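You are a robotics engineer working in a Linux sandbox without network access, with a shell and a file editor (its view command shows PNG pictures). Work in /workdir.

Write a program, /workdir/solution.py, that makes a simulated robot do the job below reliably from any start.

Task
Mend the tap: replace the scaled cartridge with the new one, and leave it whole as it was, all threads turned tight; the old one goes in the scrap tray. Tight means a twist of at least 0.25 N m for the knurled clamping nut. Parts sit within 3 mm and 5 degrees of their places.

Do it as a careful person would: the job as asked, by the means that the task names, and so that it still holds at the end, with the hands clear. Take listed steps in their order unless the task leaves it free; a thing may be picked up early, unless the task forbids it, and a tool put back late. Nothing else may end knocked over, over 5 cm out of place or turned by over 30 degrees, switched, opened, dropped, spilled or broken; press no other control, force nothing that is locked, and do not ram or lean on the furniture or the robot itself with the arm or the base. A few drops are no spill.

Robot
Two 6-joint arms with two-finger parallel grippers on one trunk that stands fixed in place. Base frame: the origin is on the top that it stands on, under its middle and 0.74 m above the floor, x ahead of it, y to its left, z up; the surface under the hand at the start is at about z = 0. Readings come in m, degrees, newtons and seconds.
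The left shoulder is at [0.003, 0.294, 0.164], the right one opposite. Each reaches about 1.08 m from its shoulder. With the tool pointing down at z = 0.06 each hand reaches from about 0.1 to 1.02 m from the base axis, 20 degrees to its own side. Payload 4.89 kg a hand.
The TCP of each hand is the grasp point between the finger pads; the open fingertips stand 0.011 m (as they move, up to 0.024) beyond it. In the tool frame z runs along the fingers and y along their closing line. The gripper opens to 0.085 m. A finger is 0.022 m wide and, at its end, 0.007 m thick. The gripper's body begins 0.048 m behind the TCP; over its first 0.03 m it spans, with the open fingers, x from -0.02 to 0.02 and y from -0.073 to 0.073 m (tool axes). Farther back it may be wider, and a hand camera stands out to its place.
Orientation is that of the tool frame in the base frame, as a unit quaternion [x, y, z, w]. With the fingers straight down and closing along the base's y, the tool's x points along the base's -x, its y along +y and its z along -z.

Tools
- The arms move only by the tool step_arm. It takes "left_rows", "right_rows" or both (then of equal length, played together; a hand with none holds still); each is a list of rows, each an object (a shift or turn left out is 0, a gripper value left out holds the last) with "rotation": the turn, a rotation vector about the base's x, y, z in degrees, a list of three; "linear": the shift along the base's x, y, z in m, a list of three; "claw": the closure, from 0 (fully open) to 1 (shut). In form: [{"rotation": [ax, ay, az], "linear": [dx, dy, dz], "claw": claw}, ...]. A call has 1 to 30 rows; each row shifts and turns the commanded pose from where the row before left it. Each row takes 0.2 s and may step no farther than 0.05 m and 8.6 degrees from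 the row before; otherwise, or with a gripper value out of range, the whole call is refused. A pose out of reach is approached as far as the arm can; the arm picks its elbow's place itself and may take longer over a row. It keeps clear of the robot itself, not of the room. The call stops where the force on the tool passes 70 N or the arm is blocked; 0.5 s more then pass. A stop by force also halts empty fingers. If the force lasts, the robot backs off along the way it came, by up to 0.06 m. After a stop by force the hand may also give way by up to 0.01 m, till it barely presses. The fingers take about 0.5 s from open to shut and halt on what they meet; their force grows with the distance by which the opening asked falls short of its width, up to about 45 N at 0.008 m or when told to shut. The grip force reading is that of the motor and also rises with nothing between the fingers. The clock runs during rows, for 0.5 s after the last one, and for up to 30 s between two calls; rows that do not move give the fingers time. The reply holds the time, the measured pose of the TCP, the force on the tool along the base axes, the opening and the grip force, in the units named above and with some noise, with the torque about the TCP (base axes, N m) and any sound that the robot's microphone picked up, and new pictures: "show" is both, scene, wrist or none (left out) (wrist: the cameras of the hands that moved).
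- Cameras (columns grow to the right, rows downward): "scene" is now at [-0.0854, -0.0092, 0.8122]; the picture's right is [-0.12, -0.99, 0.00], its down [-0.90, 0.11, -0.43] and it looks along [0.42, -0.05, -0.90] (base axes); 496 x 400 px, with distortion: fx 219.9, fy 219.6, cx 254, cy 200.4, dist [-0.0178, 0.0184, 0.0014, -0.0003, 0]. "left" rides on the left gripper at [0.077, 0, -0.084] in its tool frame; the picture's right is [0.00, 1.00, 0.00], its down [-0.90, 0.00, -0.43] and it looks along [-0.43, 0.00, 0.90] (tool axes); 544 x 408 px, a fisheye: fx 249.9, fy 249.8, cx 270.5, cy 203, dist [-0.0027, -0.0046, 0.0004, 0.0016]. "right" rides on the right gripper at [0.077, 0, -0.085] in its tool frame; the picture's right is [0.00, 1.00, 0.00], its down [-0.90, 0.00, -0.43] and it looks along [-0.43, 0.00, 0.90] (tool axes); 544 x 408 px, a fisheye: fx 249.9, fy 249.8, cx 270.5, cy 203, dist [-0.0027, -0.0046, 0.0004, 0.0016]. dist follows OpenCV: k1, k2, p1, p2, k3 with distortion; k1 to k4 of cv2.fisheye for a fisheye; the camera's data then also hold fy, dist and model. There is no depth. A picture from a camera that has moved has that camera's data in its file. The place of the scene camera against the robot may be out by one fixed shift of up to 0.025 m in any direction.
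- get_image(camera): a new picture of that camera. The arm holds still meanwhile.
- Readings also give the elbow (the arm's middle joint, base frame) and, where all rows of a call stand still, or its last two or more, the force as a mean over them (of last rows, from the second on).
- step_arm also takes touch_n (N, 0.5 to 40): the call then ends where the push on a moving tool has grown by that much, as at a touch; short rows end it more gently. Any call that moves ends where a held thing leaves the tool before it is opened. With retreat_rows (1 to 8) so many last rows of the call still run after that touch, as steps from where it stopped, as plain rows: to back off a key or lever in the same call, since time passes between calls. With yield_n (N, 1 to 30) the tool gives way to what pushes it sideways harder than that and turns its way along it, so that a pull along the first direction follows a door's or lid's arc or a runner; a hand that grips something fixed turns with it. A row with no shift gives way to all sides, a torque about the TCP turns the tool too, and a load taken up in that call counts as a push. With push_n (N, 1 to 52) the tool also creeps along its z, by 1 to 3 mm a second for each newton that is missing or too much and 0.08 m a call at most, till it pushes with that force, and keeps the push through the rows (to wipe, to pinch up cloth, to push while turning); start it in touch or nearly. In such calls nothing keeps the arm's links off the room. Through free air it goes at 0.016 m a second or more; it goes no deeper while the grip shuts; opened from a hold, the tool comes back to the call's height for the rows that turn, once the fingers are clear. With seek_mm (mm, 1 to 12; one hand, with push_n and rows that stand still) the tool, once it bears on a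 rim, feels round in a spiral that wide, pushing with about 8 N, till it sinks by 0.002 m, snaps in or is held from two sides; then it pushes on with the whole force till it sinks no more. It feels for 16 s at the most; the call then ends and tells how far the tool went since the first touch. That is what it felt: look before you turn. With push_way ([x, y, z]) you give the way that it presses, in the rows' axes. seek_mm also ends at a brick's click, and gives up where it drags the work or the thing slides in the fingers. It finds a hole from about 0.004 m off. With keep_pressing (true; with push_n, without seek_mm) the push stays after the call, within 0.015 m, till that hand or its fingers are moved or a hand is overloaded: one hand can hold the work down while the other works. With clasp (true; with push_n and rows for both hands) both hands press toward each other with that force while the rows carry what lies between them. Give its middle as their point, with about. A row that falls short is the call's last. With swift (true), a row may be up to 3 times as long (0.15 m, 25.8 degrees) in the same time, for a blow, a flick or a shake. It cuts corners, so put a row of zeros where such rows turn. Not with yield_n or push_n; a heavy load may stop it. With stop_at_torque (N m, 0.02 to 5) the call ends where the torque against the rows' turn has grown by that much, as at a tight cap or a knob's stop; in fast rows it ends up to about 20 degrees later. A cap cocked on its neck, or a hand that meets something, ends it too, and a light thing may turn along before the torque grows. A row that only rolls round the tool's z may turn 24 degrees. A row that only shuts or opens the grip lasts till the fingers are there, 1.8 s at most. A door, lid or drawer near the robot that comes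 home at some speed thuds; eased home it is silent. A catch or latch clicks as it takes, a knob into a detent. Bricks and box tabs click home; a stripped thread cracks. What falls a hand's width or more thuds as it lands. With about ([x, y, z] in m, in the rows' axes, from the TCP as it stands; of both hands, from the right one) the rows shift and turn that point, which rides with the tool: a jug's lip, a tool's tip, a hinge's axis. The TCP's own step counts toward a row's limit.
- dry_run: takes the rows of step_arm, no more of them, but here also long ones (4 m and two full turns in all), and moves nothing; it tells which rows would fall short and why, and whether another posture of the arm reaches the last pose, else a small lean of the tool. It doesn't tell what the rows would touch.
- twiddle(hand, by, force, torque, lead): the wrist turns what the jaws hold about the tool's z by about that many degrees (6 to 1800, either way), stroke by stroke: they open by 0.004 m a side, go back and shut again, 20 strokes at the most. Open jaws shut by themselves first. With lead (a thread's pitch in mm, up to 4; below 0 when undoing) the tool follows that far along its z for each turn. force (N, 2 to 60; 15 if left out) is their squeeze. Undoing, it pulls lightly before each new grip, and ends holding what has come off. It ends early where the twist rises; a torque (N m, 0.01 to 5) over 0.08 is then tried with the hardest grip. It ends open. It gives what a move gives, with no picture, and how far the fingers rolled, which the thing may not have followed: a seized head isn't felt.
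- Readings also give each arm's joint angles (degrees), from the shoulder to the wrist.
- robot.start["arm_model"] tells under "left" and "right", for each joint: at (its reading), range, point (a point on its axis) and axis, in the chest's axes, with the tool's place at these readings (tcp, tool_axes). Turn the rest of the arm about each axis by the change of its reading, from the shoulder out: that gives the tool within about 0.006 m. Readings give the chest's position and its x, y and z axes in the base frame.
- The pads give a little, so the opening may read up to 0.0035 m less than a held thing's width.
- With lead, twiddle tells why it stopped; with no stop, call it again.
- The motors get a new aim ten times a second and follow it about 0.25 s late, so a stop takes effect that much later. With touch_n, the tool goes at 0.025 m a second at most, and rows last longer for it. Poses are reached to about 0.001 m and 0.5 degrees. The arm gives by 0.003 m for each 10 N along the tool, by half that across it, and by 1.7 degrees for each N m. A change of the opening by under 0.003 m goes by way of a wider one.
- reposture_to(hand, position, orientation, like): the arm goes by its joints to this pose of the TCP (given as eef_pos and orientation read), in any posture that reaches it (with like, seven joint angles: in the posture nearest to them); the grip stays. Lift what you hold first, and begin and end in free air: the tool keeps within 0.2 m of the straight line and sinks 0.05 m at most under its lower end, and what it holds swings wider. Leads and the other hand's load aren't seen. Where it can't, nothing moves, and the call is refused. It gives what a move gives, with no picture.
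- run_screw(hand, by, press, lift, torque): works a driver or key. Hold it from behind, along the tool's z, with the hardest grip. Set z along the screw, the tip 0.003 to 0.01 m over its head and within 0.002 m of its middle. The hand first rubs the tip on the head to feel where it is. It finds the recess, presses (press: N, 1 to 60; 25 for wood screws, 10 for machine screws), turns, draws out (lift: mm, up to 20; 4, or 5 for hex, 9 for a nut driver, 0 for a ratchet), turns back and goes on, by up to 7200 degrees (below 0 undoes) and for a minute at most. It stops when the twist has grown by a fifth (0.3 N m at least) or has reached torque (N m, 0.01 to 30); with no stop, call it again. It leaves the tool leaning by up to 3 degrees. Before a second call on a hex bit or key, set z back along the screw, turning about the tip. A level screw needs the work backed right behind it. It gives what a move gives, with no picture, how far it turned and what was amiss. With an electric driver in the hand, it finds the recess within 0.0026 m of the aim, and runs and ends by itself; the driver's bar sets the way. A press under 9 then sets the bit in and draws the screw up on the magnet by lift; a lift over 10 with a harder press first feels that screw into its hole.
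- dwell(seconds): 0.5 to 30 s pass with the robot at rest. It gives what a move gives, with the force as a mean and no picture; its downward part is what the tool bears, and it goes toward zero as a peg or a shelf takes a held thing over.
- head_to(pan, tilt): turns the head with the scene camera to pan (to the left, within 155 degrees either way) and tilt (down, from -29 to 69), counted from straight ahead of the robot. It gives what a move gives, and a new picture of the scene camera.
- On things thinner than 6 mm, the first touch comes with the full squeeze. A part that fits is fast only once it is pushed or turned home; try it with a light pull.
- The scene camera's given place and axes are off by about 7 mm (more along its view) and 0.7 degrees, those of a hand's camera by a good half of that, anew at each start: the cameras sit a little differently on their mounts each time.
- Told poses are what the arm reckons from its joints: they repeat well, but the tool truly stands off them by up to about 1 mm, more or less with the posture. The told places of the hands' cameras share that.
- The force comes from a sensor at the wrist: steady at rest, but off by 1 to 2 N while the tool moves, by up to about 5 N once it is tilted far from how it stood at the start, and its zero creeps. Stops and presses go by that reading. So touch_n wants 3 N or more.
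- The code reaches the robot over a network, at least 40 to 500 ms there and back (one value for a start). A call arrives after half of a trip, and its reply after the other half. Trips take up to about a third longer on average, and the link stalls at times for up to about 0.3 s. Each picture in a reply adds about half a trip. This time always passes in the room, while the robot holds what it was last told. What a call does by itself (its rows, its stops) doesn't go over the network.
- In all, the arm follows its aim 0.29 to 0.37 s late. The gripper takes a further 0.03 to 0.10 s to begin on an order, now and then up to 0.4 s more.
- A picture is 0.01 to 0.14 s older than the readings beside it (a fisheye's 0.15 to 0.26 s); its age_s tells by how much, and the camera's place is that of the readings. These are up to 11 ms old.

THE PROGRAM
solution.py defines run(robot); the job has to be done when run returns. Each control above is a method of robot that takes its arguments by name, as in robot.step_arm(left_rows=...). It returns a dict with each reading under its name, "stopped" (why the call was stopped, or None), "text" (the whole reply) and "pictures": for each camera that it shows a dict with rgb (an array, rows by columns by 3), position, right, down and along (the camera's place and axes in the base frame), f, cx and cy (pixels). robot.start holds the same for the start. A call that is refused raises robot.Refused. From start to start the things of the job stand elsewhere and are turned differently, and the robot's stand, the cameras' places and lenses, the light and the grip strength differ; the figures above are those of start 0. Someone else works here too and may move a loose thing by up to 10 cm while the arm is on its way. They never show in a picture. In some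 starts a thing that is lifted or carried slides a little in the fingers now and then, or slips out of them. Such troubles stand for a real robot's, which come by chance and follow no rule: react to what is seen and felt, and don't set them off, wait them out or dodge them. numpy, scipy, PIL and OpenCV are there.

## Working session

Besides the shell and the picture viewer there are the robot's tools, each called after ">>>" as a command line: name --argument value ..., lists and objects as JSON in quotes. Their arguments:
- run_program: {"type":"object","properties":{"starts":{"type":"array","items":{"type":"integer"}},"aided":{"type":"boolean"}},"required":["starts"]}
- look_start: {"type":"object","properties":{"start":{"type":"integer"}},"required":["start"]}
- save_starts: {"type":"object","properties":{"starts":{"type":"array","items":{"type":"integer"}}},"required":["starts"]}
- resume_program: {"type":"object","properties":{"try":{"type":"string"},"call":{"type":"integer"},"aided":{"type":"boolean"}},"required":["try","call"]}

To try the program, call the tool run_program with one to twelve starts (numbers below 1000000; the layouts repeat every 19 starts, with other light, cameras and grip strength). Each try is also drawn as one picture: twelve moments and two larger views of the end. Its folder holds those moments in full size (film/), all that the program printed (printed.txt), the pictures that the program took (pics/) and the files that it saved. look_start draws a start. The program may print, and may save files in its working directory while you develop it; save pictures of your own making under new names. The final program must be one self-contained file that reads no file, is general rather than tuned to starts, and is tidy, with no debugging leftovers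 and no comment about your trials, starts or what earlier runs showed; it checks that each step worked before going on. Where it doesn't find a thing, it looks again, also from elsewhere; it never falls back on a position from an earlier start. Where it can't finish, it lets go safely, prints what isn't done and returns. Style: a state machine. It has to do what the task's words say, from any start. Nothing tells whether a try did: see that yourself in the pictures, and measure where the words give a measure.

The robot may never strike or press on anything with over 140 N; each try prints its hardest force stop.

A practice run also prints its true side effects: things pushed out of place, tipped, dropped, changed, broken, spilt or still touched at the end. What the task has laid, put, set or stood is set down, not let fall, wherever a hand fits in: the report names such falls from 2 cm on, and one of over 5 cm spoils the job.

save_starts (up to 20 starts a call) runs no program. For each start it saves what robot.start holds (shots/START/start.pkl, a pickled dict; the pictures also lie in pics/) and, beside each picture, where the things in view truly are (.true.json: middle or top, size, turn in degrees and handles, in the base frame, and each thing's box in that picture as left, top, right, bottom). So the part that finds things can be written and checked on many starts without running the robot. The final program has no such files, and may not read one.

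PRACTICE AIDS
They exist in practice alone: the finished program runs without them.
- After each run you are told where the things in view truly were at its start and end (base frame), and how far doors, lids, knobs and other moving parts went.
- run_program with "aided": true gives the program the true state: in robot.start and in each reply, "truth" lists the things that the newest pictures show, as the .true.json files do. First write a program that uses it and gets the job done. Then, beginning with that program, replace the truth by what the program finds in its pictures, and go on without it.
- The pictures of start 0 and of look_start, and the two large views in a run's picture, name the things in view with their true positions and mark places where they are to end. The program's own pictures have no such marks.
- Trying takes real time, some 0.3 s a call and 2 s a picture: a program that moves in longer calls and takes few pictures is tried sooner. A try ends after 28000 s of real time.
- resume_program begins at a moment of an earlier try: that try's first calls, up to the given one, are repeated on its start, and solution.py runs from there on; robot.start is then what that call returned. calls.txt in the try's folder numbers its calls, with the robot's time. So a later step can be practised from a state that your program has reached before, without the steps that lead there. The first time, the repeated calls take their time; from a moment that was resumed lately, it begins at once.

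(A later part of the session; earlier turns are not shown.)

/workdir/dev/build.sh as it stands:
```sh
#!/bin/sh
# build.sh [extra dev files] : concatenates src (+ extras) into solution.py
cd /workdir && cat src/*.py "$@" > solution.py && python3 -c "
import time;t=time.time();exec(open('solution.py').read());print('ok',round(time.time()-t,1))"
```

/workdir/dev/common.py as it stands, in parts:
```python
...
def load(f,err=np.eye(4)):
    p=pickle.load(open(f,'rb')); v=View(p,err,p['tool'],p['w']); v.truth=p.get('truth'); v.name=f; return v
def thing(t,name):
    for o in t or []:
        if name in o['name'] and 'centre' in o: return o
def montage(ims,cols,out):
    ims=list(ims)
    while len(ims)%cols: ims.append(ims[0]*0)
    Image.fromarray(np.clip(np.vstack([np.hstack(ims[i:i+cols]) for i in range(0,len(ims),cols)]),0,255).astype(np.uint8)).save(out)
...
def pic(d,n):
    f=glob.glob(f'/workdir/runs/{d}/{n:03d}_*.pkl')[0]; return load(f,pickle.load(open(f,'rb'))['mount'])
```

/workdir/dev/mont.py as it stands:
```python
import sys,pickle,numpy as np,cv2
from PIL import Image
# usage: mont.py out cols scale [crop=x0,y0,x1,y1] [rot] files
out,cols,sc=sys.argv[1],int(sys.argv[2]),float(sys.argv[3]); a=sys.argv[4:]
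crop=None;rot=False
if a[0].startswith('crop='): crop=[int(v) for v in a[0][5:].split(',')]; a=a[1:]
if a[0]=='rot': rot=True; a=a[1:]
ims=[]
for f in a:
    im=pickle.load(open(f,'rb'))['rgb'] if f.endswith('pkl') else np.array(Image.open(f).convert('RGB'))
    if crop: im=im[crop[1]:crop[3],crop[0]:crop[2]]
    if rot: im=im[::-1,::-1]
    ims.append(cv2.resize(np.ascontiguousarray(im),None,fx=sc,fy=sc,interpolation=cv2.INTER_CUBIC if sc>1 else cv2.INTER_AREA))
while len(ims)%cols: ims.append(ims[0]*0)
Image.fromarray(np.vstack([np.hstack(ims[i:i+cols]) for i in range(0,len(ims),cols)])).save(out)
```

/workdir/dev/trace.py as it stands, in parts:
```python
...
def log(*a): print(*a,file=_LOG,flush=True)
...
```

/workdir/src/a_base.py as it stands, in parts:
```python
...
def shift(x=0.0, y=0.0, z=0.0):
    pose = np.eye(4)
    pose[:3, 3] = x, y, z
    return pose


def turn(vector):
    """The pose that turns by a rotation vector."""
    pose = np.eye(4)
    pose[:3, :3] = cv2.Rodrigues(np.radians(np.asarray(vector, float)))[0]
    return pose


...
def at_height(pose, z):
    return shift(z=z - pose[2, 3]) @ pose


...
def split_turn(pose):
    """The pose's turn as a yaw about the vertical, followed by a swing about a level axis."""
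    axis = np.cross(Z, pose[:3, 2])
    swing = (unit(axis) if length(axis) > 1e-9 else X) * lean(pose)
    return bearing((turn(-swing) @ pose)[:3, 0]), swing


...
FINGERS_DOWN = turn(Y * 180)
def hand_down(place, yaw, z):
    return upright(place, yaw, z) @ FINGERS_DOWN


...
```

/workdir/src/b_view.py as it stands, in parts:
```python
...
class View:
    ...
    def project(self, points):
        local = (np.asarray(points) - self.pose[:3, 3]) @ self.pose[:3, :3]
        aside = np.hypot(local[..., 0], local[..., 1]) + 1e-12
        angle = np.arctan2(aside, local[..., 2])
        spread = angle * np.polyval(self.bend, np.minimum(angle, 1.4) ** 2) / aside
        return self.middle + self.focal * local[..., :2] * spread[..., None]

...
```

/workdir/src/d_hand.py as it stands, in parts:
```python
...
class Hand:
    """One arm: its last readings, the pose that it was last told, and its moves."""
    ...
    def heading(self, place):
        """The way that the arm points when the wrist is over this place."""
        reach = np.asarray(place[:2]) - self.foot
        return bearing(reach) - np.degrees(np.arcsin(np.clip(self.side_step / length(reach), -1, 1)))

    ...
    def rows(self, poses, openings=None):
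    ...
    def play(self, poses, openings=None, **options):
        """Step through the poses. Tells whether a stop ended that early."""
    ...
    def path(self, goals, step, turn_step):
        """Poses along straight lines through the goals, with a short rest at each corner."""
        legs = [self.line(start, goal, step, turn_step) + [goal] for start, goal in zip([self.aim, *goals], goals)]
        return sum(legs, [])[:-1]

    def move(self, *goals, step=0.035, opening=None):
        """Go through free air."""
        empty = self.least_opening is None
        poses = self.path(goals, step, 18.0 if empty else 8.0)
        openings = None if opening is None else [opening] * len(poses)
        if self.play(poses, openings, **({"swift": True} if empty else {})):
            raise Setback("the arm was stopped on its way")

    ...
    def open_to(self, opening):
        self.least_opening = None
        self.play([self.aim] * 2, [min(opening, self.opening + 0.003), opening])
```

```bash
cd /workdir; sed -n 12,50p runs/018_start14/log.txt | cut -c1-210; echo; tail -32 runs/018_start0/log.txt | head -25 | cut -c1-210; grep -c dry_run runs/018_*/calls.txt
```

```text
PICK lever t68.2 p[140.  144.7 125.1] r-90 s0 f[ 0.  -0.3  0.6] mz0.0 w85.2  cpu13
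    feel False t79.3 p[321.8  -0.2 140.6] r-42 s0 f[-0.2  0.   0.9] mz0.02 w35.2 
    close_on True t81.1 p[321.8  -0.  140.7] r-42 s0 f[-0.1  0.6  0.9] mz0.02 w19.6 
    take_up [37.2  0.  30.2]
    note_hold pic17 0.42 [-0.  -0.2 -0. ] true [-0.2 -0.  10.7] tilt 0
    seen pic17 ['0.30 [281.8  -1.  110.5] y0.2 l0.0']
LIFT lever t82.1 p[321.8  -0.  140.7] r-42 s0 f[-0.2  0.7  0.8] mz0.03 w19.6  cpu14
    feel False t83.4 p[321.5  -0.1 149.8] r-42 s0 f[ 0.3 -0.1 -1.4] mz0.0 w19.6 heard: pop
  !! Dropped('the part left the fingers') t84.8 p[321.5  -0.2 176. ] r-42 s0 f[-0.1 -0.2  0. ] mz0.0 w10.8 
RECOVER lever t84.8 p[321.5  -0.2 176. ] r-42 s0 f[-0.1 -0.2  0. ] mz0.0 w10.8  cpu14
FIND lever t87.8 p[321.3  -0.4 209.8] r-42 s0 f[ 0.4 -0.2 -0.4] mz0.0 w35.6  cpu14
    find_tray True [320. 185.   0.] y90.0 l0.0
    blots [(755, -354), (690, 80), (535, 75), (25, 330), (775, -459)]
  !! Setback('the arm was stopped on its way') t113.5 p[ 730.2 -346.5  136.3] r156 s0 f[-0.8  0.6  0.8] mz0.01 w85.2 stops so far: 1, the hardest at 70 N stopped in row 17
RECOVER lever t113.5 p[ 730.2 -346.5  136.3] r156 s0 f[-0.8  0.6  0.8] mz0.01 w85.2 stops so far: 1, the hardest at 70 N stopped in row 17 cpu15
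FIND lever t115.5 p[ 729.5 -346.4  210.4] r156 s1 f[ 0.1 -0.6  0.4] mz0.0 w85.2 stops so far: 1, the hardest at 70 N cpu15
    find_tray True [315. 180.   0.] y84.0 l0.0
    blots [(750, -349), (525, 75), (460, 455), (60, -19), (160, 415)]
    recognise pics[28, 29, 30] None ['0.09 [ 775.6 -351.     0. ] y-70.1 l0.0', '0.15 [ 773.6 -349.4    8.5] y-80.3 l39.7'] true ([0.326, -0.001, 0.109], -92.0, 50)
  !! Setback('the arm was stopped on its way') t155.5 p[ 731.1 -345.9  149.4] r-157 s5 f[-0.5  0.6  1.1] mz-0.01 w85.2 stops so far: 2, the hardest at 70 N stopped in row 3 
RECOVER lever t155.5 p[ 731.1 -345.9  149.4] r-157 s5 f[-0.5  0.6  1.1] mz-0.01 w85.2 stops so far: 2, the hardest at 70 N stopped in row 3  cpu23
FIND lever t157.7 p[ 728.2 -344.2  209.2] r-158 s4 f[-0.4 -0.1  0.4] mz0.0 w85.2 stops so far: 2, the hardest at 70 N cpu23
    find_tray True [320. 185.   0.] y90.0 l0.0
    blots [(760, -354), (690, 80), (535, 75), (765, 90), (25, 330)]
  !! Setback('the arm was stopped on its way') t184.7 p[ 745.4 -402.1  120.2] r95 s1 f[-5.   1.5  2.6] mz0.13 w84.8 stops so far: 3, the hardest at 70 N stopped in row 18
RECOVER lever t184.7 p[ 745.4 -402.1  120.2] r95 s1 f[-5.   1.5  2.6] mz0.13 w84.8 stops so far: 3, the hardest at 70 N stopped in row 18 cpu24
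FIND lever t187.0 p[ 742.  -401.6  210.7] r94 s0 f[ 0.   0.4 -0.5] mz0.0 w82.4 stops so far: 3, the hardest at 70 N cpu24
    find_tray True [315. 180.   0.] y84.0 l0.0
    blots [(525, 75), (460, 455), (60, -19), (160, 415), (135, -384)]
    recognise pics[41, 42, 43] None ['0.11 [537.6  98.8   0. ] y99.0 l0.0', '0.20 [543.8  90.7  20.2] y92.0 l101.2'] true ([0.326, -0.001, 0.109], -92.0, 50)
    recognise pics[44, 45] None ['0.15 [ 45. -21.   0.] y-179.8 l0.0', '0.18 [ 45.2 -16.4  32.5] y132.0 l140.1'] true ([0.325, 0.0, 0.109], -91.0, 50)
    recognise pics[46, 47, 48] None ['0.18 [ 45.2 -16.4  32.5] y132.0 l140.1', '0.32 [287.3  -3.2 100. ] y-0.7 l154.8'] true ([0.325, 0.0, 0.109], -91.0, 50)
  !! Setback('it was not found') t266.2 p[243.9  28.  199.8] r-86 s0 f[ 0.1 -0.4  0.1] mz-0.02 w85.2 stops so far: 3, the hardest at 70 N
RECOVER lever t266.2 p[243.9  28.  199.8] r-86 s0 f[ 0.1 -0.4  0.1] mz-0.02 w85.2 stops so far: 3, the hardest at 70 N cpu54
FIND lever t275.6 p[244.1  27.8 210.3] r-86 s0 f[-0.5 -0.3  0.9] mz0.01 w85.2 stops so far: 3, the hardest at 70 N cpu54
    find_tray True [320. 185.   0.] y90.0 l0.0
    blots [(755, -354), (690, 80), (535, 75), (765, 90), (25, 330)]
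  !! Setback('the arm was stopped on its way') t308.9 p[ 734.8 -344.3  123.1] r-154 s7 f[-1.   0.2 -0.3] mz-0.01 w85.2 stops so far: 4, the hardest at 70 N stopped in row 7 
RECOVER lever t308.9 p[ 734.8 -344.3  123.1] r-154 s7 f[-1.   0.2 -0.3] mz-0.01 w85.2 stops so far: 4, the hardest at 70 N stopped in row 7  cpu55

    seen pic74 ['0.42 [ 284.9 -100.2   79.7] y-1.5 l0.6']
FIND lever t628.7 p[ 330.  -121.1  190. ] r126 s0 f[0.1 0.2 0.9] mz0.01 w85.0  cpu35
    blots [(140, -119), (50, -29), (270, -9), (-19, -49), (45, 35)]
    recognise pics[75, 76, 77] [ 140.2 -119.3    0. ] y-59.6 l0.0 ['0.42 [ 140.2 -119.3    0. ] y-59.6 l0.0', '0.42 [ 140.1 -119.4    0.1] y-59.5 l0.4'] true ([0.159, -0.151, 0.02], -150.0, 0)
PICK lever t645.0 p[123.4 -72.  115.8] r-128 s0 f[0.5 0.2 1. ] mz0.02 w85.0  cpu41
    feel False t660.2 p[ 159.4 -150.9   29.8] r-101 s0 f[ 0.6 -0.3  1.1] mz0.02 w35.1 
    close_on True t662.6 p[ 159.4 -151.    29.8] r-101 s0 f[-0.1 -0.5  1.3] mz0.03 w19.5 
    take_up [37.3  0.  29.7]
    note_hold pic79 0.49 [-0.4  0.3 -0.1] true [ 0.2 -0.3  9.8] tilt 0
    seen pic79 ['0.56 [ 140.1 -119.     0. ] y-59.4 l0.0']
LIFT lever t663.9 p[ 159.4 -151.    29.8] r-101 s0 f[ 0.  -0.5  1.3] mz0.02 w19.5  cpu42
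    feel False t666.0 p[ 159.4 -151.4   39.8] r-101 s0 f[ 0.7 -0.5 -0.8] mz0.0 w19.5 
FIT lever t667.4 p[ 159.5 -150.8   55.4] r-101 s0 f[ 0.  -0.4 -0.7] mz-0.01 w19.5  cpu42
    settle None t672.3 p[322.  -99.8 169.8] r-32 s0 f[ 0.7  0.1 -0.4] mz0.02 w19.5 
    check_hold True pic80 [37.3  0.  29.7] ['0.47 [284.2 -99.7 139.8] y0.2 l0.2', '0.47 [284.4 -99.7 139.7] y0.2 l0.5'] true [-0.1 -0.1  9.8] tilt 0
    feel True t677.1 p[322.  -99.8 140.1] r-32 s0 f[ 0.2  0.4 -0.9] mz0.01 w19.5 heard: snap stopped in row 10
    lower None proud -0.2 at [  0.4  -0.2 110.3] y0.3 l0.1
PRESS_HOME lever t677.1 p[322.  -99.8 140.1] r-32 s0 f[ 0.2  0.4 -0.9] mz0.01 w19.5 heard: snap stopped in row 10 cpu42
    bear None t678.7 p[322.  -99.7 140.1] r-32 s0 f[-1.2 -0.5  6. ] mz0.02 w19.5 
    bear None t680.3 p[322.  -99.8 140.1] r-32 s0 f[ 1.   0.7 -5.6] mz0.03 w19.5 
    bear None t681.9 p[322.  -99.7 140.1] r-32 s0 f[-1.4 -0.8  5.2] mz0.03 w19.5 
    bear None t683.5 p[322.  -99.7 140.1] r-32 s0 f[ 1.   0.3 -2. ] mz0.01 w19.5 
    let_go t683.5 p[322.  -99.7 140.1] r-32 s0 f[ 1.   0.3 -2. ] mz0.01 w19.5 
INSPECT lever t687.1 p[321.3 -99.8 191. ] r-32 s0 f[ 0.  -0.1  0.2] mz-0.01 w35.5  cpu42
    seen pic83 ['0.46 [284.5 -99.7 110.3] y0.2 l3.1']
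runs/018_start0/calls.txt:77
runs/018_start11/calls.txt:84
runs/018_start14/calls.txt:340
runs/018_start15/calls.txt:70
runs/018_start16/calls.txt:2738
runs/018_start18/calls.txt:231
runs/018_start2/calls.txt:170
runs/018_start3/calls.txt:70
runs/018_start4/calls.txt:344
runs/018_start6/calls.txt:2731
```

View /workdir/runs/018_start14/film.png

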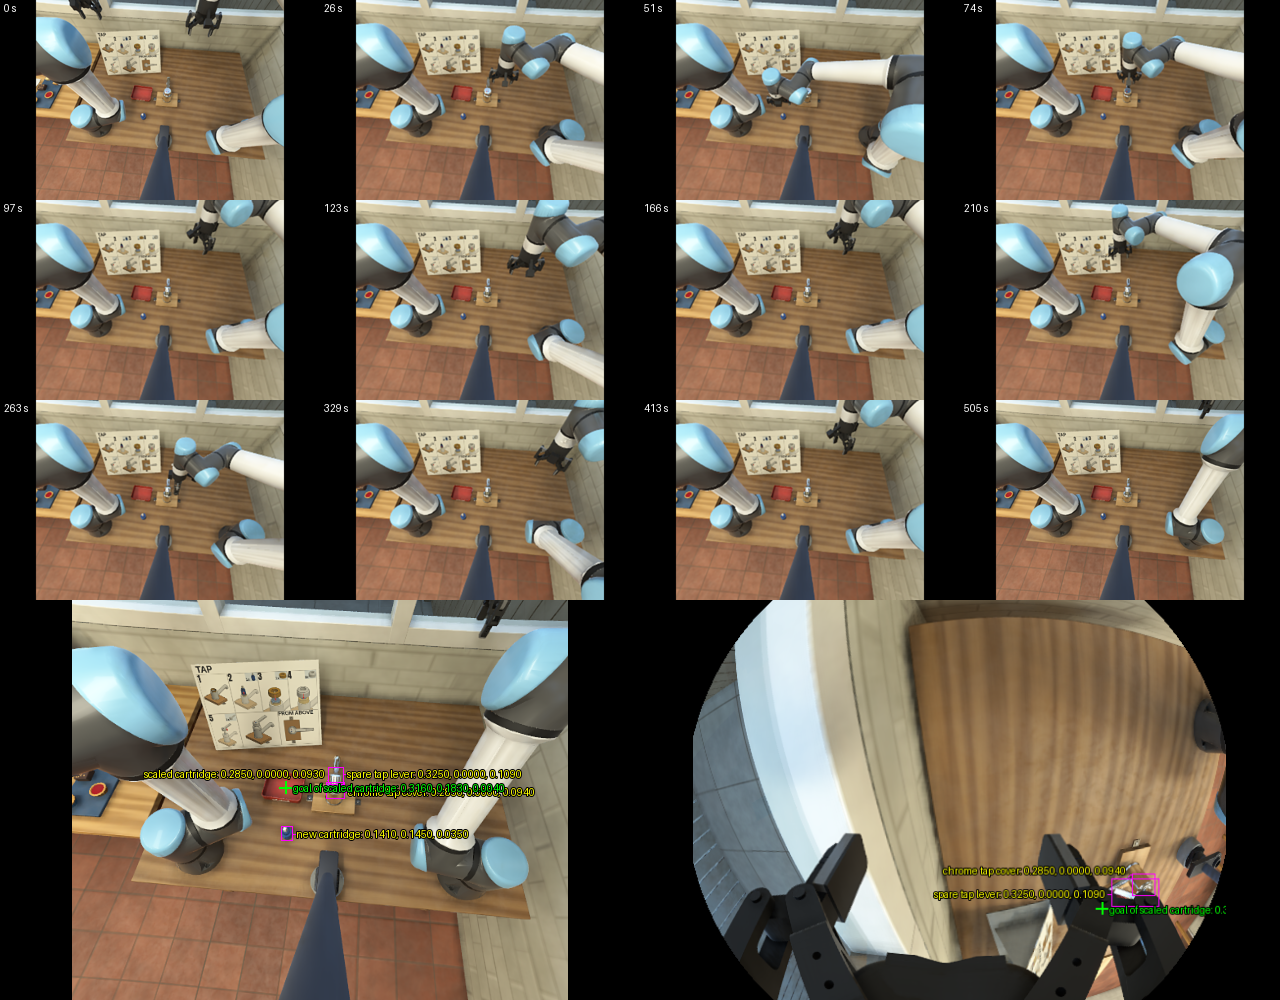

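```bash
cd /workdir && cat > dev/t16.py <<'E'
from common import *
for d in sorted(glob.glob('/workdir/runs/018_*')):
    fs=sorted(glob.glob(d+'/*inspect_lever.pkl'))
    print(d[-7:],[(o['centre'],o['tilt'],o['foot_top_z']) for o in [thing(load(f).truth,'lever') for f in fs[::2]] if o],[l.split("[")[-1][:40].strip() for l in open(d+'/log.txt') if 'seen' in l][-1:])
ims=[]
for n in (46,47,48):
    v=pic('018_start14',n); c=v.project([.31,0,.11]).astype(int); ims.append(cv2.resize(cv2.getRectSubPix(v.rgb,(240,240),tuple(map(float,c))),None,fx=2,fy=2))
montage(ims,3,'/workdir/v1.png')
E
cd dev; python3 t16.py; grep -n "SCRAP" -m1 -B3 ../runs/018_start16/log.txt | cut -c1-150; awk '$2>255 && $2<275' ../runs/018_start16/calls.txt | grep -v dry | tail -3; cd ..; cat > dev/x.py <<'E'


def run(robot):
    h=Hand(robot,'right'); l=Hand(robot,'left')
    def test():
        for p in ((.214,.278),(.232,.233),(.18,.32),(.15,.25),(.25,.4),(.12,.2)):
            for yaw in (0,90,180):
                g=hand_down(p,yaw,.08); t=robot.dry_run(**h.rows(h.path([at_height(h.aim,.25),at_height(g,.25),g],.08,40)))['text']
                print(p,yaw,'ok' if 'every row' in t else t[25:200].replace('\n',' '))
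                if 'every row' in t: break
    test()
    for p in ((.3,.72),(.0,.78)):
        l.move(hand_down(p,l.heading(p),.58)); print(l.text[:400]); test()
E
dev/build.sh dev/x.py
```

```text
_start0 [([0.322, -0.1, 0.128], 4, [0.104, 0.152]), ([0.322, -0.1, 0.128], 4, [0.104, 0.152])] ["284.5 -99.7 110.3] y0.2 l3.1']"]
start11 [([0.272, -0.05, 0.13], 0, [0.11, 0.151]), ([0.272, -0.05, 0.13], 0, [0.11, 0.151])] ["235.4 -50.  110.5] y-0.1 l1.0']"]
start14 [] ["281.8  -1.  110.5] y0.2 l0.0']"]
start15 [([0.322, -0.1, 0.13], 0, [0.11, 0.151]), ([0.322, -0.1, 0.13], 0, [0.11, 0.151])] ["285.1 -102.   110. ] y0.7 l0.9']"]
start16 [] ["234.8 -49.6  58. ] y2.1 l0.0']"]
start18 [([0.322, -0.05, 0.13], 0, [0.11, 0.151]), ([0.322, -0.05, 0.13], 0, [0.11, 0.151])] ["285.9 -50.3 110.4] y1.0 l0.4']"]
_start2 [([0.322, -0.05, 0.13], 0, [0.11, 0.151]), ([0.322, -0.05, 0.13], 0, [0.11, 0.151])] ["285.1 -49.5 110.3] y0.1 l0.7']"]
_start3 [([0.322, -0.1, 0.13], 0, [0.11, 0.151]), ([0.322, -0.1, 0.13], 0, [0.11, 0.151])] ["285.2 -100.1  110.4] y1.3 l0.2']"]
_start4 [([0.322, -0.1, 0.13], 0, [0.11, 0.151]), ([0.322, -0.1, 0.13], 0, [0.11, 0.151])] ["284.4 -100.   110.4] y1.0 l0.7']"]
_start6 [] ["283.9 -99.9  58. ] y178.5 l0.0']"]
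86-    seen pic35 ['0.43 [234.8 -49.6  58. ] y2.1 l0.0']
87-LIFT scaled cartridge t239.2 p[235.9 -49.4 132.6] r-45 s0 f[0.1 0.8 0.3] mz0.03 w10.1  cpu24
88-    feel False t240.5 p[235.7 -49.6 142.7] r-45 s0 f[ 0.1  1.1 -0.9] mz0.0 w10.1 
89:SCRAP scaled cartridge t242.3 p[236.1 -49.9 186.4] r-45 s0 f[-0.2  1.1 -0.3] mz-0.02 w10.1  cpu24
ok 1.2
```

View /workdir/v1.png

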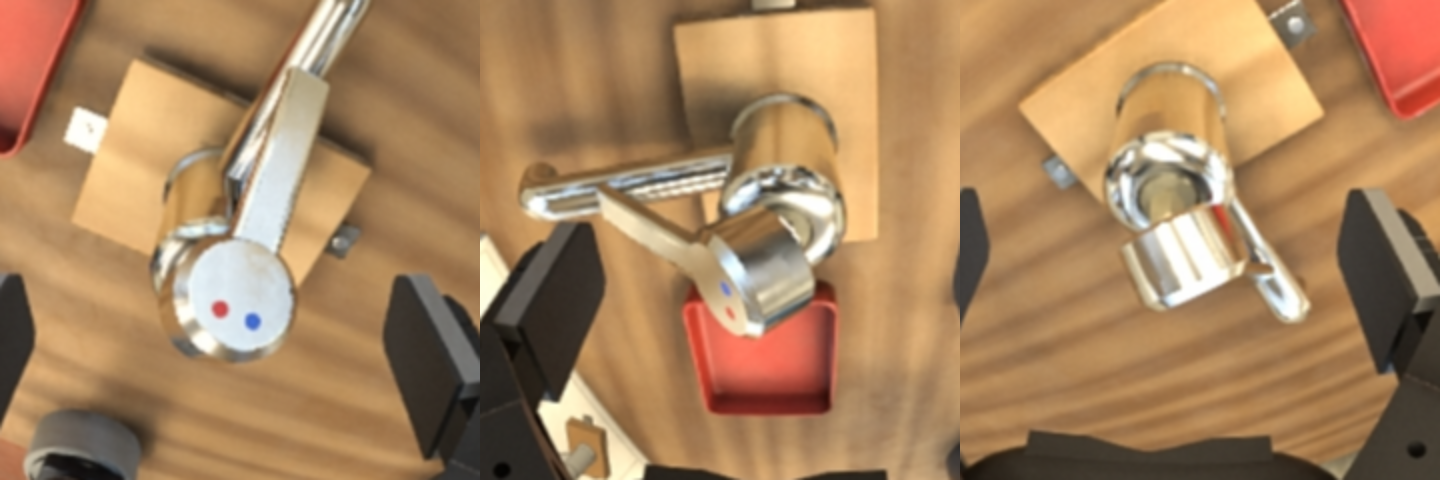

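```bash
cd /workdir && sed -n 1,12p runs/018_start16/calls.txt; awk '$2>672 && $2<692' runs/018_start0/calls.txt
```

```text
1 3.3 s step_arm
2 4.3 s step_arm
3 4.4 s dry_run
4 6.7 s step_arm
5 7.6 s step_arm
6 7.7 s get_image
7 7.9 s dry_run
8 10.0 s step_arm
9 11.2 s step_arm
10 11.3 s get_image
11 11.5 s dry_run
12 13.8 s step_arm
427 672.3 s step_arm
428 673.5 s step_arm
429 673.9 s get_image
430 677.1 s step_arm
431 678.7 s step_arm
432 680.3 s step_arm
433 681.9 s step_arm
434 683.5 s step_arm
435 685.0 s step_arm
436 687.1 s step_arm
437 687.5 s dry_run
438 689.5 s step_arm
439 690.7 s step_arm
440 691.1 s get_image
441 691.7 s dry_run
```

>>> resume_program --try "018_start16" --call 9

```text
start 16: the program ran to its end; ended at 21 s after 46 calls; force stops 0; side effects: none; picture: runs/019_start16/film.png
truly, at the start (base frame, m): new cartridge middle [0.161, 0.095, 0.035], turned 140.0 degrees; chrome tap cover middle [0.235, -0.05, 0.094], turned -90.0 degrees; spare tap lever middle [0.272, -0.05, 0.13], turned -90.0 degrees; scrap tray top [0.214, 0.278, 0.004], turned -55.0 degrees; tap leaflet middle [0.603, 0.153, 0.133], turned -79.0 degrees; scrap tray middle [0.214, 0.278, 0.014], turned -55.0 degrees
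truly, at the end (base frame, m): new cartridge middle [0.161, 0.095, 0.035], turned 140.0 degrees; chrome tap cover middle [0.235, -0.05, 0.094], turned -90.0 degrees; spare tap lever middle [0.272, -0.05, 0.13], turned -90.0 degrees; scrap tray top [0.214, 0.278, 0.004], turned -55.0 degrees
pose from here; it does with the tool t
(0.15, 0.25) 90 rt: row 9, 10, 11, 12, 13 (row 9: the arm would meet the other arm; short by 0.047 m and 11.0 degrees; no clear posture reaches the last pose from here; it does with the tool 
(0.15, 0.25) 180 rt: row 9, 10, 11, 12, 13 (row 9: the arm would meet the other arm; short by 0.047 m and 20.0 degrees; no clear posture reaches the last pose from here; it does with the tool 
(0.25, 0.4) 0 rt: row 8, 9, 10, 11, 12, 13, 14 (row 8: the arm would meet the other arm; short by 0.026 m and 0.0 degrees; no clear posture reaches the last pose from here)
(0.25, 0.4) 90 rt: row 8, 9, 10, 11, 12, 13, 14 (row 8: the arm would meet the other arm; short by 0.026 m and 4.0 degrees; no clear posture reaches the last pose from here)
(0.25, 0.4) 180 rt: row 8, 9, 10, 11, 12, 13, 14 (row 8: the arm would meet the other arm; short by 0.025 m and 8.0 degrees; no clear posture reaches the last pose from here)
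(0.12, 0.2) 0 ok
t: 19.8
left_eef_pos: [0.0006, 0.7799, 0.5796]
left_orientation: [0.871, -0.491, 0.002, 0.001]
left_contact_force: [-0.3, 0.8, 0.4]
left_moment: [-0.11, -0.05, -0.01]
left_gripper_width: 0.0852
left_grasp_force: 0.0
left_joint angles: [-120.9, -9.6, 0.0, 62.0, 52.3, 90.0, 0.3]
left_elbow: [0.102, 0.363, 0.5829]
right_eef_pos: [0.2795, -0.1502, 0.34]
right_orientation: [0.0, 1.0, 0.0, 0.0]
right_co
(0.214, 0.278) 0 ok
(0.232, 0.233) 0 ok
(0.18, 0.32) 0 rt: row 10, 11, 12 (row 10: the arm would meet the other arm; short by 0.027 m and 0.0 degrees; another posture of the arm reaches the last pose)
(0.18, 0.32) 90 rt: row 10, 11, 12 (row 10: the arm would meet the other arm; short by 0.026 m and 5.0 degrees; another posture of the arm reaches the last pose)
(0.18, 0.32) 180 rt: row 10, 11, 12 (row 10: the arm would meet the other arm; short by 0.026 m and 10.0 degrees; another posture of the arm reaches the last pose)
(0.15, 0.25) 0 ok
(0.25, 0.4) 0 rt: row 9, 10, 11, 12, 13, 14 (row 9: the arm would meet the other arm; short by 0.005 m and 0.0 degrees; no clear posture reaches the last pose from here; it does with the to
(0.25, 0.4) 90 rt: row 9, 10, 11, 12, 13, 14 (row 9: the arm would meet the other arm; short by 0.005 m and 1.0 degrees; no clear posture reaches the last pose from here; it does with the to
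(0.25, 0.4) 180 rt: row 9, 10, 11, 12, 13, 14 (row 9: the arm would meet the other arm; short by 0.005 m and 2.0 degrees; no clear posture reaches the last pose from here; it does with the to
(0.12, 0.2) 0 ok
```

```bash
cd /workdir && grep "^(" runs/019_start16/printed.txt | grep -v " 90 \| 180 " | cut -c1-140; python3 - <<E
import pickle,numpy as np,glob
np.set_printoptions(suppress=True,precision=3)
s=pickle.load(open('/workdir/shots/0/start.pkl','rb')); m=s['arm_model']['left']
for k,v in m.items(): print(k,np.array(v))
print([tuple(np.round(pickle.load(open(f'/workdir/shots/{i}/start.pkl','rb'))['arm_model']['left']['point'][0],3).tolist()) for i in range(0,19,3)])
E
python3 dev/mont.py v1.png 4 0.8 shots/{0,1,5,9,12,14,16,17}/pics/000_scene.png
```

```text
(0.214, 0.278) 0 rt: row 9, 10, 11, 12, 13 (row 9: the arm would meet the other arm; short by 0.063 m and 0.0 degrees; no clear posture reac
(0.232, 0.233) 0 rt: row 10, 11, 12 (row 10: the arm would meet the other arm; short by 0.004 m and 0.0 degrees; no clear posture reaches th
(0.18, 0.32) 0 rt: row 9, 10, 11, 12, 13, 14 (row 9: the arm would meet the other arm; short by 0.064 m and 0.0 degrees; no clear posture re
(0.15, 0.25) 0 rt: row 8, 9, 10, 11, 12, 13 (row 8: the arm would meet the other arm; short by 0.023 m and 0.0 degrees; no clear posture rea
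(0.25, 0.4) 0 rt: row 9, 10, 11, 12, 13, 14 (row 9: the arm would meet the other arm; short by 0.062 m and 0.0 degrees; no clear posture rea
(0.12, 0.2) 0 rt: row 8, 9, 10, 11, 12 (row 8: the arm would meet the other arm; short by 0.058 m and 0.0 degrees; no clear posture reaches 
(0.214, 0.278) 0 rt: row 9, 10, 11, 12, 13 (row 9: the arm would meet the other arm; short by 0.074 m and 0.0 degrees; no clear posture reac
(0.232, 0.233) 0 rt: row 8, 9, 10, 11, 12 (row 8: the arm would meet the other arm; short by 0.025 m and 0.0 degrees; no clear posture reach
(0.18, 0.32) 0 rt: row 9, 10, 11, 12, 13, 14 (row 9: the arm would meet the other arm; short by 0.052 m and 0.0 degrees; no clear posture re
(0.15, 0.25) 0 rt: row 9, 10, 11, 12, 13 (row 9: the arm would meet the other arm; short by 0.047 m and 0.0 degrees; no clear posture reache
(0.25, 0.4) 0 rt: row 8, 9, 10, 11, 12, 13, 14 (row 8: the arm would meet the other arm; short by 0.026 m and 0.0 degrees; no clear posture 
(0.12, 0.2) 0 ok
(0.214, 0.278) 0 ok
(0.232, 0.233) 0 ok
(0.18, 0.32) 0 rt: row 10, 11, 12 (row 10: the arm would meet the other arm; short by 0.027 m and 0.0 degrees; another posture of the arm re
(0.15, 0.25) 0 ok
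(0.25, 0.4) 0 rt: row 9, 10, 11, 12, 13, 14 (row 9: the arm would meet the other arm; short by 0.005 m and 0.0 degrees; no clear posture rea
(0.12, 0.2) 0 ok
at [24.52  2.76  0.   78.53 81.29 89.98 24.48]
range [[-170.  170.]
 [ -95.  112.]
 [   0.    0.]
 [   2.  164.]
 [ -66.  273.]
 [-170.  170.]
 [-175.  175.]]
point [[0.06  0.42  0.   ]
 [0.003 0.294 0.   ]
 [0.003 0.294 0.   ]
 [0.076 0.405 0.424]
 [0.428 0.244 0.484]
 [0.376 0.129 0.484]
 [0.467 0.087 0.384]]
axis [[ 0.     0.    -1.   ]
 [ 0.415  0.91   0.   ]
 [ 0.     0.     0.   ]
 [ 0.415  0.91   0.   ]
 [-0.415 -0.91   0.   ]
 [ 0.91  -0.415  0.   ]
 [ 0.     0.     1.   ]]
slides [False False False False False False False]
tcp [0.467 0.087 0.242]
tool_axes [[-1.     0.001  0.   ]
 [ 0.001  1.    -0.   ]
 [-0.    -0.    -1.   ]]
[(0.06, 0.42, 0.0), (0.06, 0.42, 0.0), (0.06, 0.42, 0.0), (0.06, 0.42, 0.0), (0.06, 0.42, 0.0), (0.06, 0.42, 0.0), (0.06, 0.42, 0.0)]
```

View /workdir/v1.png

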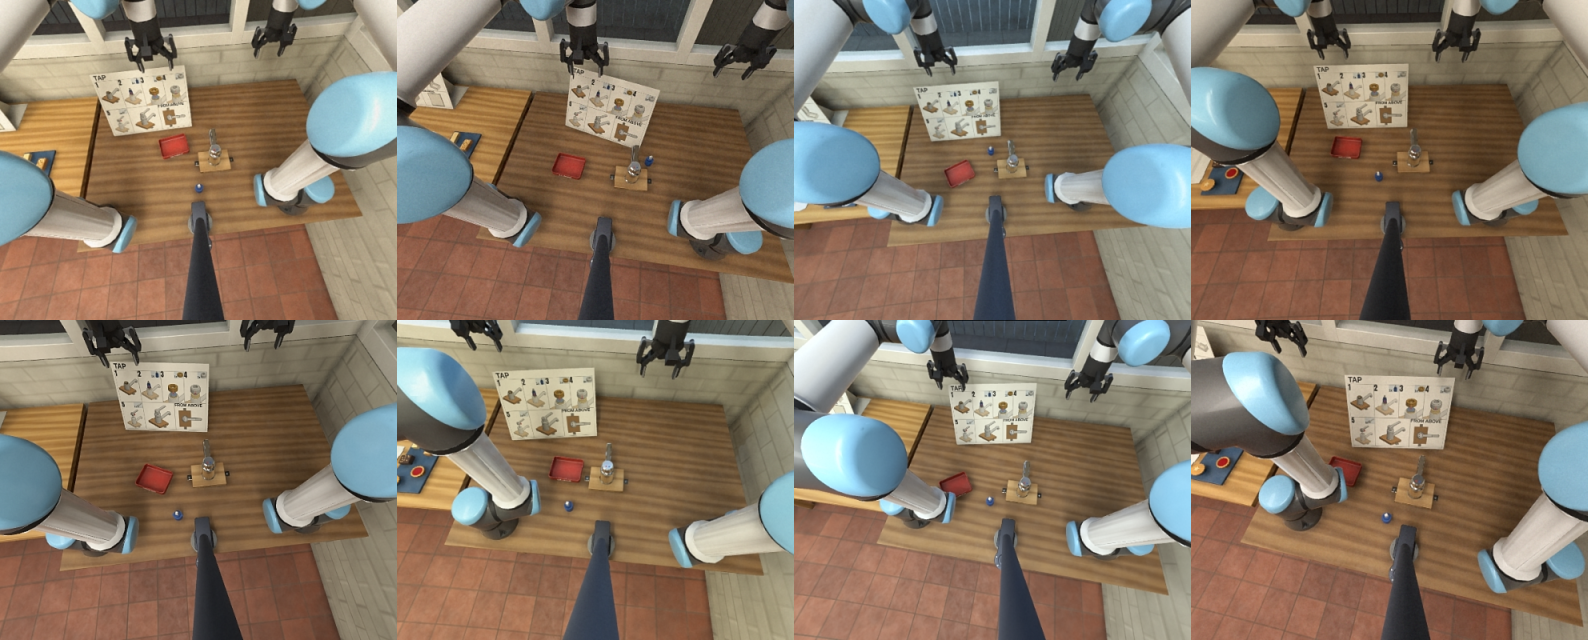

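```bash
cd /workdir && cat > dev/x.py <<'E'


def run(robot):
    h=Hand(robot,'right')
    def st(n):
        ex=[l[:60] for l in h.text.split('\n') if l.startswith(('heard','stop'))]
        t=[(o['centre'],o['tilt']) for o in robot.get_image(camera='right')['truth'] if 'lever' in o['name'] or 'cover' in o['name'] or 'new' in o['name']]
        print(n,h.force,h.moment,round(h.height,4),h.opening,ex,t)
    st('0')
    h.open_to(.0355); st('open')
    h.move(h.aim@shift(z=-.05),step=.012); st('up')
    h.move(shift(z=.01)@h.aim@turn(Z*40),opening=.085); st('turn')
    h.play([h.aim]*20); st('wait')
E
dev/build.sh dev/x.py; python3 - <<'E'
import sys; sys.path.insert(0,'dev')
from common import *
for n in (81,82,83): v=pic('018_start0',n); print(v.tool[:3,3],split_turn(v.tool@FINGERS_DOWN)[0],[(o['name'],o['centre'],o['tilt'],o['yaw']) for o in v.truth if 'centre' in o and o['centre'][2]>.08])
E
```

```text
ok 1.4
[ 0.28 -0.05  0.19] -85.056088122655 [('new cartridge', [0.285, -0.1, 0.093], 0, 89.0), ('chrome tap cover', [0.285, -0.1, 0.094], 0, -36.0), ('spare tap lever', [0.322, -0.1, 0.128], 4, -90.0), ('tap leaflet', [0.6, 0.203, 0.133], 0, -88.0)]
[ 0.244 -0.128  0.191] 34.8037758345601 [('new cartridge', [0.285, -0.1, 0.093], 0, 89.0), ('chrome tap cover', [0.285, -0.1, 0.094], 0, -36.0), ('spare tap lever', [0.322, -0.1, 0.128], 4, -90.0)]
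[ 0.329 -0.121  0.19 ] 154.9299532995776 [('new cartridge', [0.285, -0.1, 0.093], 0, 89.0), ('chrome tap cover', [0.285, -0.1, 0.094], 0, -36.0), ('spare tap lever', [0.322, -0.1, 0.128], 4, -90.0), ('tap leaflet', [0.6, 0.203, 0.133], 0, -88.0)]
```

>>> resume_program --try "018_start0" --call 434 --aided true

```text
start 0: the program ran to its end; ended at 697 s after 9 calls; force stops 0; side effects: none; picture: runs/020_start0/film.png
truly, at the start (base frame, m): new cartridge middle [0.151, -0.012, 0.035], turned -72.0 degrees; chrome tap cover middle [0.285, -0.1, 0.094], turned -90.0 degrees; spare tap lever middle [0.322, -0.1, 0.13], turned -90.0 degrees; scrap tray top [0.389, 0.093, 0.004], turned -80.0 degrees; tap leaflet middle [0.6, 0.203, 0.133], turned -88.0 degrees; scrap tray middle [0.389, 0.093, 0.014], turned -80.0 degrees
truly, at the end (base frame, m): new cartridge middle [0.285, -0.1, 0.093], turned 89.0 degrees; chrome tap cover middle [0.285, -0.1, 0.094], turned -36.0 degrees; spare tap lever middle [0.322, -0.1, 0.128], turned -90.0 degrees; scaled cartridge middle [0.385, 0.089, 0.039], turned -45.0 degrees; scrap tray top [0.389, 0.093, 0.004], turned -80.0 degrees; scrap tray middle [0.389, 0.093, 0.014], turned -80.0 degrees; tap leaflet middle [0.6, 0.203, 0.133], turned -88.0 degrees
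0 [ 1.   0.3 -2. ] [-0.06  0.14  0.01] 0.1401 0.0195 [] [([0.285, -0.1, 0.093], 0), ([0.285, -0.1, 0.094], 0), ([0.322, -0.1, 0.13], 0)]
open [0.2 0.5 0.7] [-0.06  0.03  0.  ] 0.1413 0.0355 ['heard: pop'] [([0.285, -0.1, 0.093], 0), ([0.285, -0.1, 0.094], 0), ([0.322, -0.1, 0.128], 4)]
up [ 0.9 -0.1  0.7] [0.02 0.13 0.  ] 0.1911 0.0355 [] [([0.285, -0.1, 0.093], 0), ([0.285, -0.1, 0.094], 0), ([0.322, -0.1, 0.128], 4)]
turn [ 0.3 -0.1  0.9] [0.01 0.05 0.  ] 0.2008 0.0846 [] [([0.285, -0.1, 0.093], 0), ([0.285, -0.1, 0.094], 0), ([0.322, -0.1, 0.128], 4)]
wait [0.4 0.1 0.4] [-0.01  0.06  0.  ] 0.2007 0.0846 [] [([0.285, -0.1, 0.093], 0), ([0.285, -0.1, 0.094], 0), ([0.322, -0.1, 0.128], 4)]
```

```bash
cd /workdir; awk '/Dropped/{f=1} f' runs/018_start4/log.txt | head -48 | grep -v "feel\|take_up\|close_on" | cut -c1-200; grep -h "check_hold" runs/018_*/log.txt | awk '{print}' | sed 's/\[ *[-0-9.]* *[-0-9.]* *[-0-9.]* *\] y[-0-9.]*//g' | grep -v "tilt 0" | head; grep -h -A1 "^FIT" runs/018_*/log.txt >/dev/null; for d in runs/018_*; do echo $d $(grep -c seek $d/log.txt) $(grep "lower" $d/log.txt | sed 's/.*proud//; s/ y.*//' | tr -s ' ') $(grep -B1 "INSPECT clamping" $d/log.txt | grep -o "mz[-0-9.]*" | head -1); done
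```

```text
  !! Dropped('the part left the fingers') t443.3 p[ 334.1 -279.4  158.9] r-128 s1 f[-0.6 -0.1  0.5] mz0.0 w40.3 stopped in row 7 
RECOVER clamping nut t443.3 p[ 334.1 -279.4  158.9] r-128 s1 f[-0.6 -0.1  0.5] mz0.0 w40.3 stopped in row 7  cpu41
FIND clamping nut t446.9 p[ 334.  -279.6  209.7] r-128 s1 f[-0.6 -0.9  0.9] mz-0.01 w65.7  cpu41
    find_tray True [215. 180.   0.] y72.0 l0.0
    blots [(325, -269)]
    recognise pics[60, 61, 62] [ 329.2 -276.     0. ] y-9.7 l0.0 ['0.53 [ 329.2 -276.     0. ] y-9.7 l0.0', '0.55 [ 328.9 -275.8    0.3] y169.2 l1.4'] true ([0.33, -0.276, 0.009], -71.0, 0)
PICK clamping nut t482.9 p[ 312.7 -222.1  115.1] r-90 s0 f[-0.2 -0.5  0.2] mz-0.02 w85.1  cpu44
  !! Setback('it is no longer where it was seen') t487.6 p[ 329.3 -276.2   72.5] r-87 s0 f[ 0.1 -0.8  0.3] mz-0.01 w65.3 
    seen pic63 ['0.02 [ 347.3 -269.8    0. ] y-85.0 l0.0']
RECOVER clamping nut t487.6 p[ 329.3 -276.2   72.5] r-87 s0 f[ 0.1 -0.8  0.3] mz-0.01 w65.3  cpu44
FIND clamping nut t491.0 p[ 329.1 -275.9  210.5] r-87 s0 f[ 0.1 -0.6  0.8] mz-0.03 w65.3  cpu44
    blots [(255, -334)]
    recognise pics[67, 68, 69] [ 257.2 -332.6    0. ] y2.5 l0.0 ['0.58 [ 257.2 -332.6    0. ] y2.5 l0.0', '0.58 [ 257.  -333.     0.2] y130.1 l1.9'] true ([0.258, -0.333, 0.009], -62.0, 0)
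PICK clamping nut t513.5 p[ 304.1 -330.8  115. ] r-164 s0 f[-0.3 -1.7  0.6] mz-0.01 w85.1  cpu46
    note_hold pic71 0.58 [-0.2  0.1  0.1] true [ 1.2  0.1 20.1] tilt 0
    seen pic71 ['0.58 [ 257.2 -333.     0. ] y-163.1 l0.0']
LIFT clamping nut t525.7 p[ 261.9 -331.7   28.7] r-157 s15 f[ 0.3 -1.3  1.1] mz-0.05 w49.5  cpu46
SET_ASIDE clamping nut t528.7 p[ 261.6 -331.8   54.1] r-157 s15 f[ 0.9 -1.3 -0.9] mz-0.08 w49.5  cpu46
    carry [ 370. -310.    0.] y-105.0 l0.0 t532.1 p[ 370.4 -305.8   44. ] r-113 s15 f[-0.1 -1.3 -0.8] mz-0.02 w49.5 
    check_hold True pic72 [ 2.8  0.  29. ] ['0.52 [ 369.4 -310.1   15.4] y-104.9 l0.2', '0.52 [ 369.5 -309.9   15.6] y-104.9 l0.2'] true [ 0.1  0.9 20.6] tilt 0
    let_go t537.0 p[ 370.6 -305.8   28.7] r-113 s15 f[-0.7 -1.9  0.8] mz-0.02 w49.5 stopped in row 5 
FIND clamping nut t540.8 p[ 373.8 -291.9   82.5] r-115 s15 f[ 0.  -0.7  0.6] mz-0.02 w65.3  cpu47
    blots [(375, -304)]
    recognise pics[73, 74, 75] [ 369.4 -310.4    0. ] y-5.0 l0.0 ['0.56 [ 369.4 -310.4    0. ] y-5.0 l0.0', '0.57 [ 369.2 -310.3    0.2] y84.2 l0.8'] true ([0.37, -0.311, 0.009], -4.0, 0)
PICK clamping nut t552.1 p[ 357.6 -358.7  115.7] r90 s0 f[-0.1 -1.2  0.5] mz-0.01 w84.8  cpu49
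    note_hold pic77 0.57 [-0.4 -0.4  0.4] true [ 0.6 -0.4 13.8] tilt 0
    seen pic77 ['0.58 [ 369.4 -310.7    0. ] y71.8 l0.0']
LIFT clamping nut t564.7 p[ 368.6 -310.4   22.8] r90 s0 f[ 0.1 -2.   1.4] mz0.0 w48.8  cpu49
FIT clamping nut t567.7 p[ 368.9 -310.2   47.5] r89 s0 f[ 0.3 -1.4 -0.9] mz-0.03 w48.8  cpu49
    settle None t574.6 p[284.4 -99.9 162.6] r145 s0 f[ 0.2 -1.6 -0.7] mz-0.01 w48.8 
    check_hold True pic78 [ 0.1  0.  22.8] ['0.53 [285.  -99.5 140.3] y-180.0 l0.2', '0.54 [284.7 -99.5 140. ] y-180.0 l0.2'] true [ 0.5  0.1 14.6] tilt 0
    lower None proud -0.8 at [-0.1  0.  86.2] y180.0 l0.1
SCREW_ON clamping nut t580.1 p[ 284.3 -100.1  109. ] r145 s0 f[-0.9 -2.6  1.2] mz0.0 w48.8 stopped in row 16 cpu49
    bear None t581.6 p[ 284.3 -100.1  109. ] r145 s0 f[-1.1 -2.3  3.3] mz0.0 w48.8 
    twist False t586.5 p[ 284.7 -100.3  108. ] r-145 s0 f[-0.9 -2.3  6.7] mz0.02 w48.8 
    nut_is_free False t589.1 p[ 284.6 -100.3  108. ] r-145 s0 f[ 0.1 -1.4  0. ] mz-0.06 w48.8 
TIGHTEN clamping nut t589.1 p[ 284.6 -100.3  108. ] r-145 s0 f[ 0.1 -1.4  0. ] mz-0.06 w48.8  cpu49
    check_hold True pic55 [ 0.2  0.  28. ] ['0.59  l0.1', '0.59  l0.6'] true [ 0.7  0.1 18.6] tilt 1
    check_hold True pic30 [ 0.5 -0.  22.3] ['0.53  l0.1', '0.55  l3.3'] true [ 0.6 -0.4 13.3] tilt 1
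    check_hold True pic64 [-0.2  0.  21.7] ['0.46  l0.2', '0.46  l0.9'] true [-0.1  0.7  7.3] tilt 1
    check_hold True pic73 [37.6  0.  30.1] ['0.39  l0.4', '0.43  l0.2'] true [0.7 0.8 9.9] tilt 1
    check_hold True pic18 [36.9  0.  30.2] ['0.45  l0.6', '0.45  l0.9'] true [ 0.8 -0.1 10.3] tilt 1
    check_hold True pic24 [ 0.   0.  22.1] ['0.46  l0.2', '0.47  l0.4'] true [0.4 0.1 7.3] tilt 1
    check_hold True pic30 [-0.2  0.  21.5] ['0.55  l0.2', '0.59  l0.9'] true [-0.5  0.4 13.8] tilt 1
    check_hold True pic64 [-0.1  0.  21.6] ['0.44  l0.1', '0.46  l0.8'] true [0.2 0.4 7.3] tilt 1
    check_hold True pic64 [ 0.2  0.  21.9] ['0.42  l0.4', '0.31  l4.7'] true [-0.2  0.4  7.5] tilt 1
    check_hold True pic73 [37.5  0.  29.8] ['0.46  l0.5', '0.47  l0.7'] true [ 0.6 -0.5  9.4] tilt 1
runs/018_start0 0 -0.1 at [ 0.6 0.1 57.9] -1.0 at [ 0.1 -0.3 86. ] -0.1 at [ 0.1 -0.5 80.1] -0.2 at [ 0.4 -0.2 110.3] mz0.55
runs/018_start11 0 -0.1 at [ 0.1 -0.1 57.9] -0.8 at [ 0.3 -0. 86.2] -0.5 at [-0.1 -0.5 79.7] -0.1 at [ 0.5 -0.2 110.4] mz0.52
runs/018_start14 0
runs/018_start15 0 -0.2 at [ 0.6 0.4 57.8] -0.7 at [-0.2 0.3 86.3] 0.1 at [ 0.3 0.5 80.3] -0.2 at [ 0.2 0.5 110.3] mz0.52
runs/018_start16 0
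runs/018_start18 0 -0.0 at [ 0.2 0.4 58. ] -0.5 at [ 0.1 -0.1 86.5] -0.1 at [-0.2 -0.2 80.1] -0.5 at [ 0.3 -0. 110. ] mz0.58
runs/018_start2 0 0.0 at [-0.1 0. 58. ] -0.5 at [-0.3 -0.1 86.5] -0.2 at [-0.2 -0.3 80. ] -0.0 at [ 0.1 -0.4 110.5] mz0.66
runs/018_start3 0 0.1 at [-0.4 0.3 58.1] -0.5 at [-0.1 -0.1 86.5] -0.4 at [-0.5 -0.1 79.8] -0.3 at [ -0.2 0.1 110.2] mz0.74
runs/018_start4 0 0.3 at [-0.2 0.1 58.3] -0.8 at [-0.1 0. 86.2] 0.1 at [-0.4 -0.3 80.3] -0.0 at [ -0.2 0.2 110.5] mz0.57
runs/018_start6 0
```

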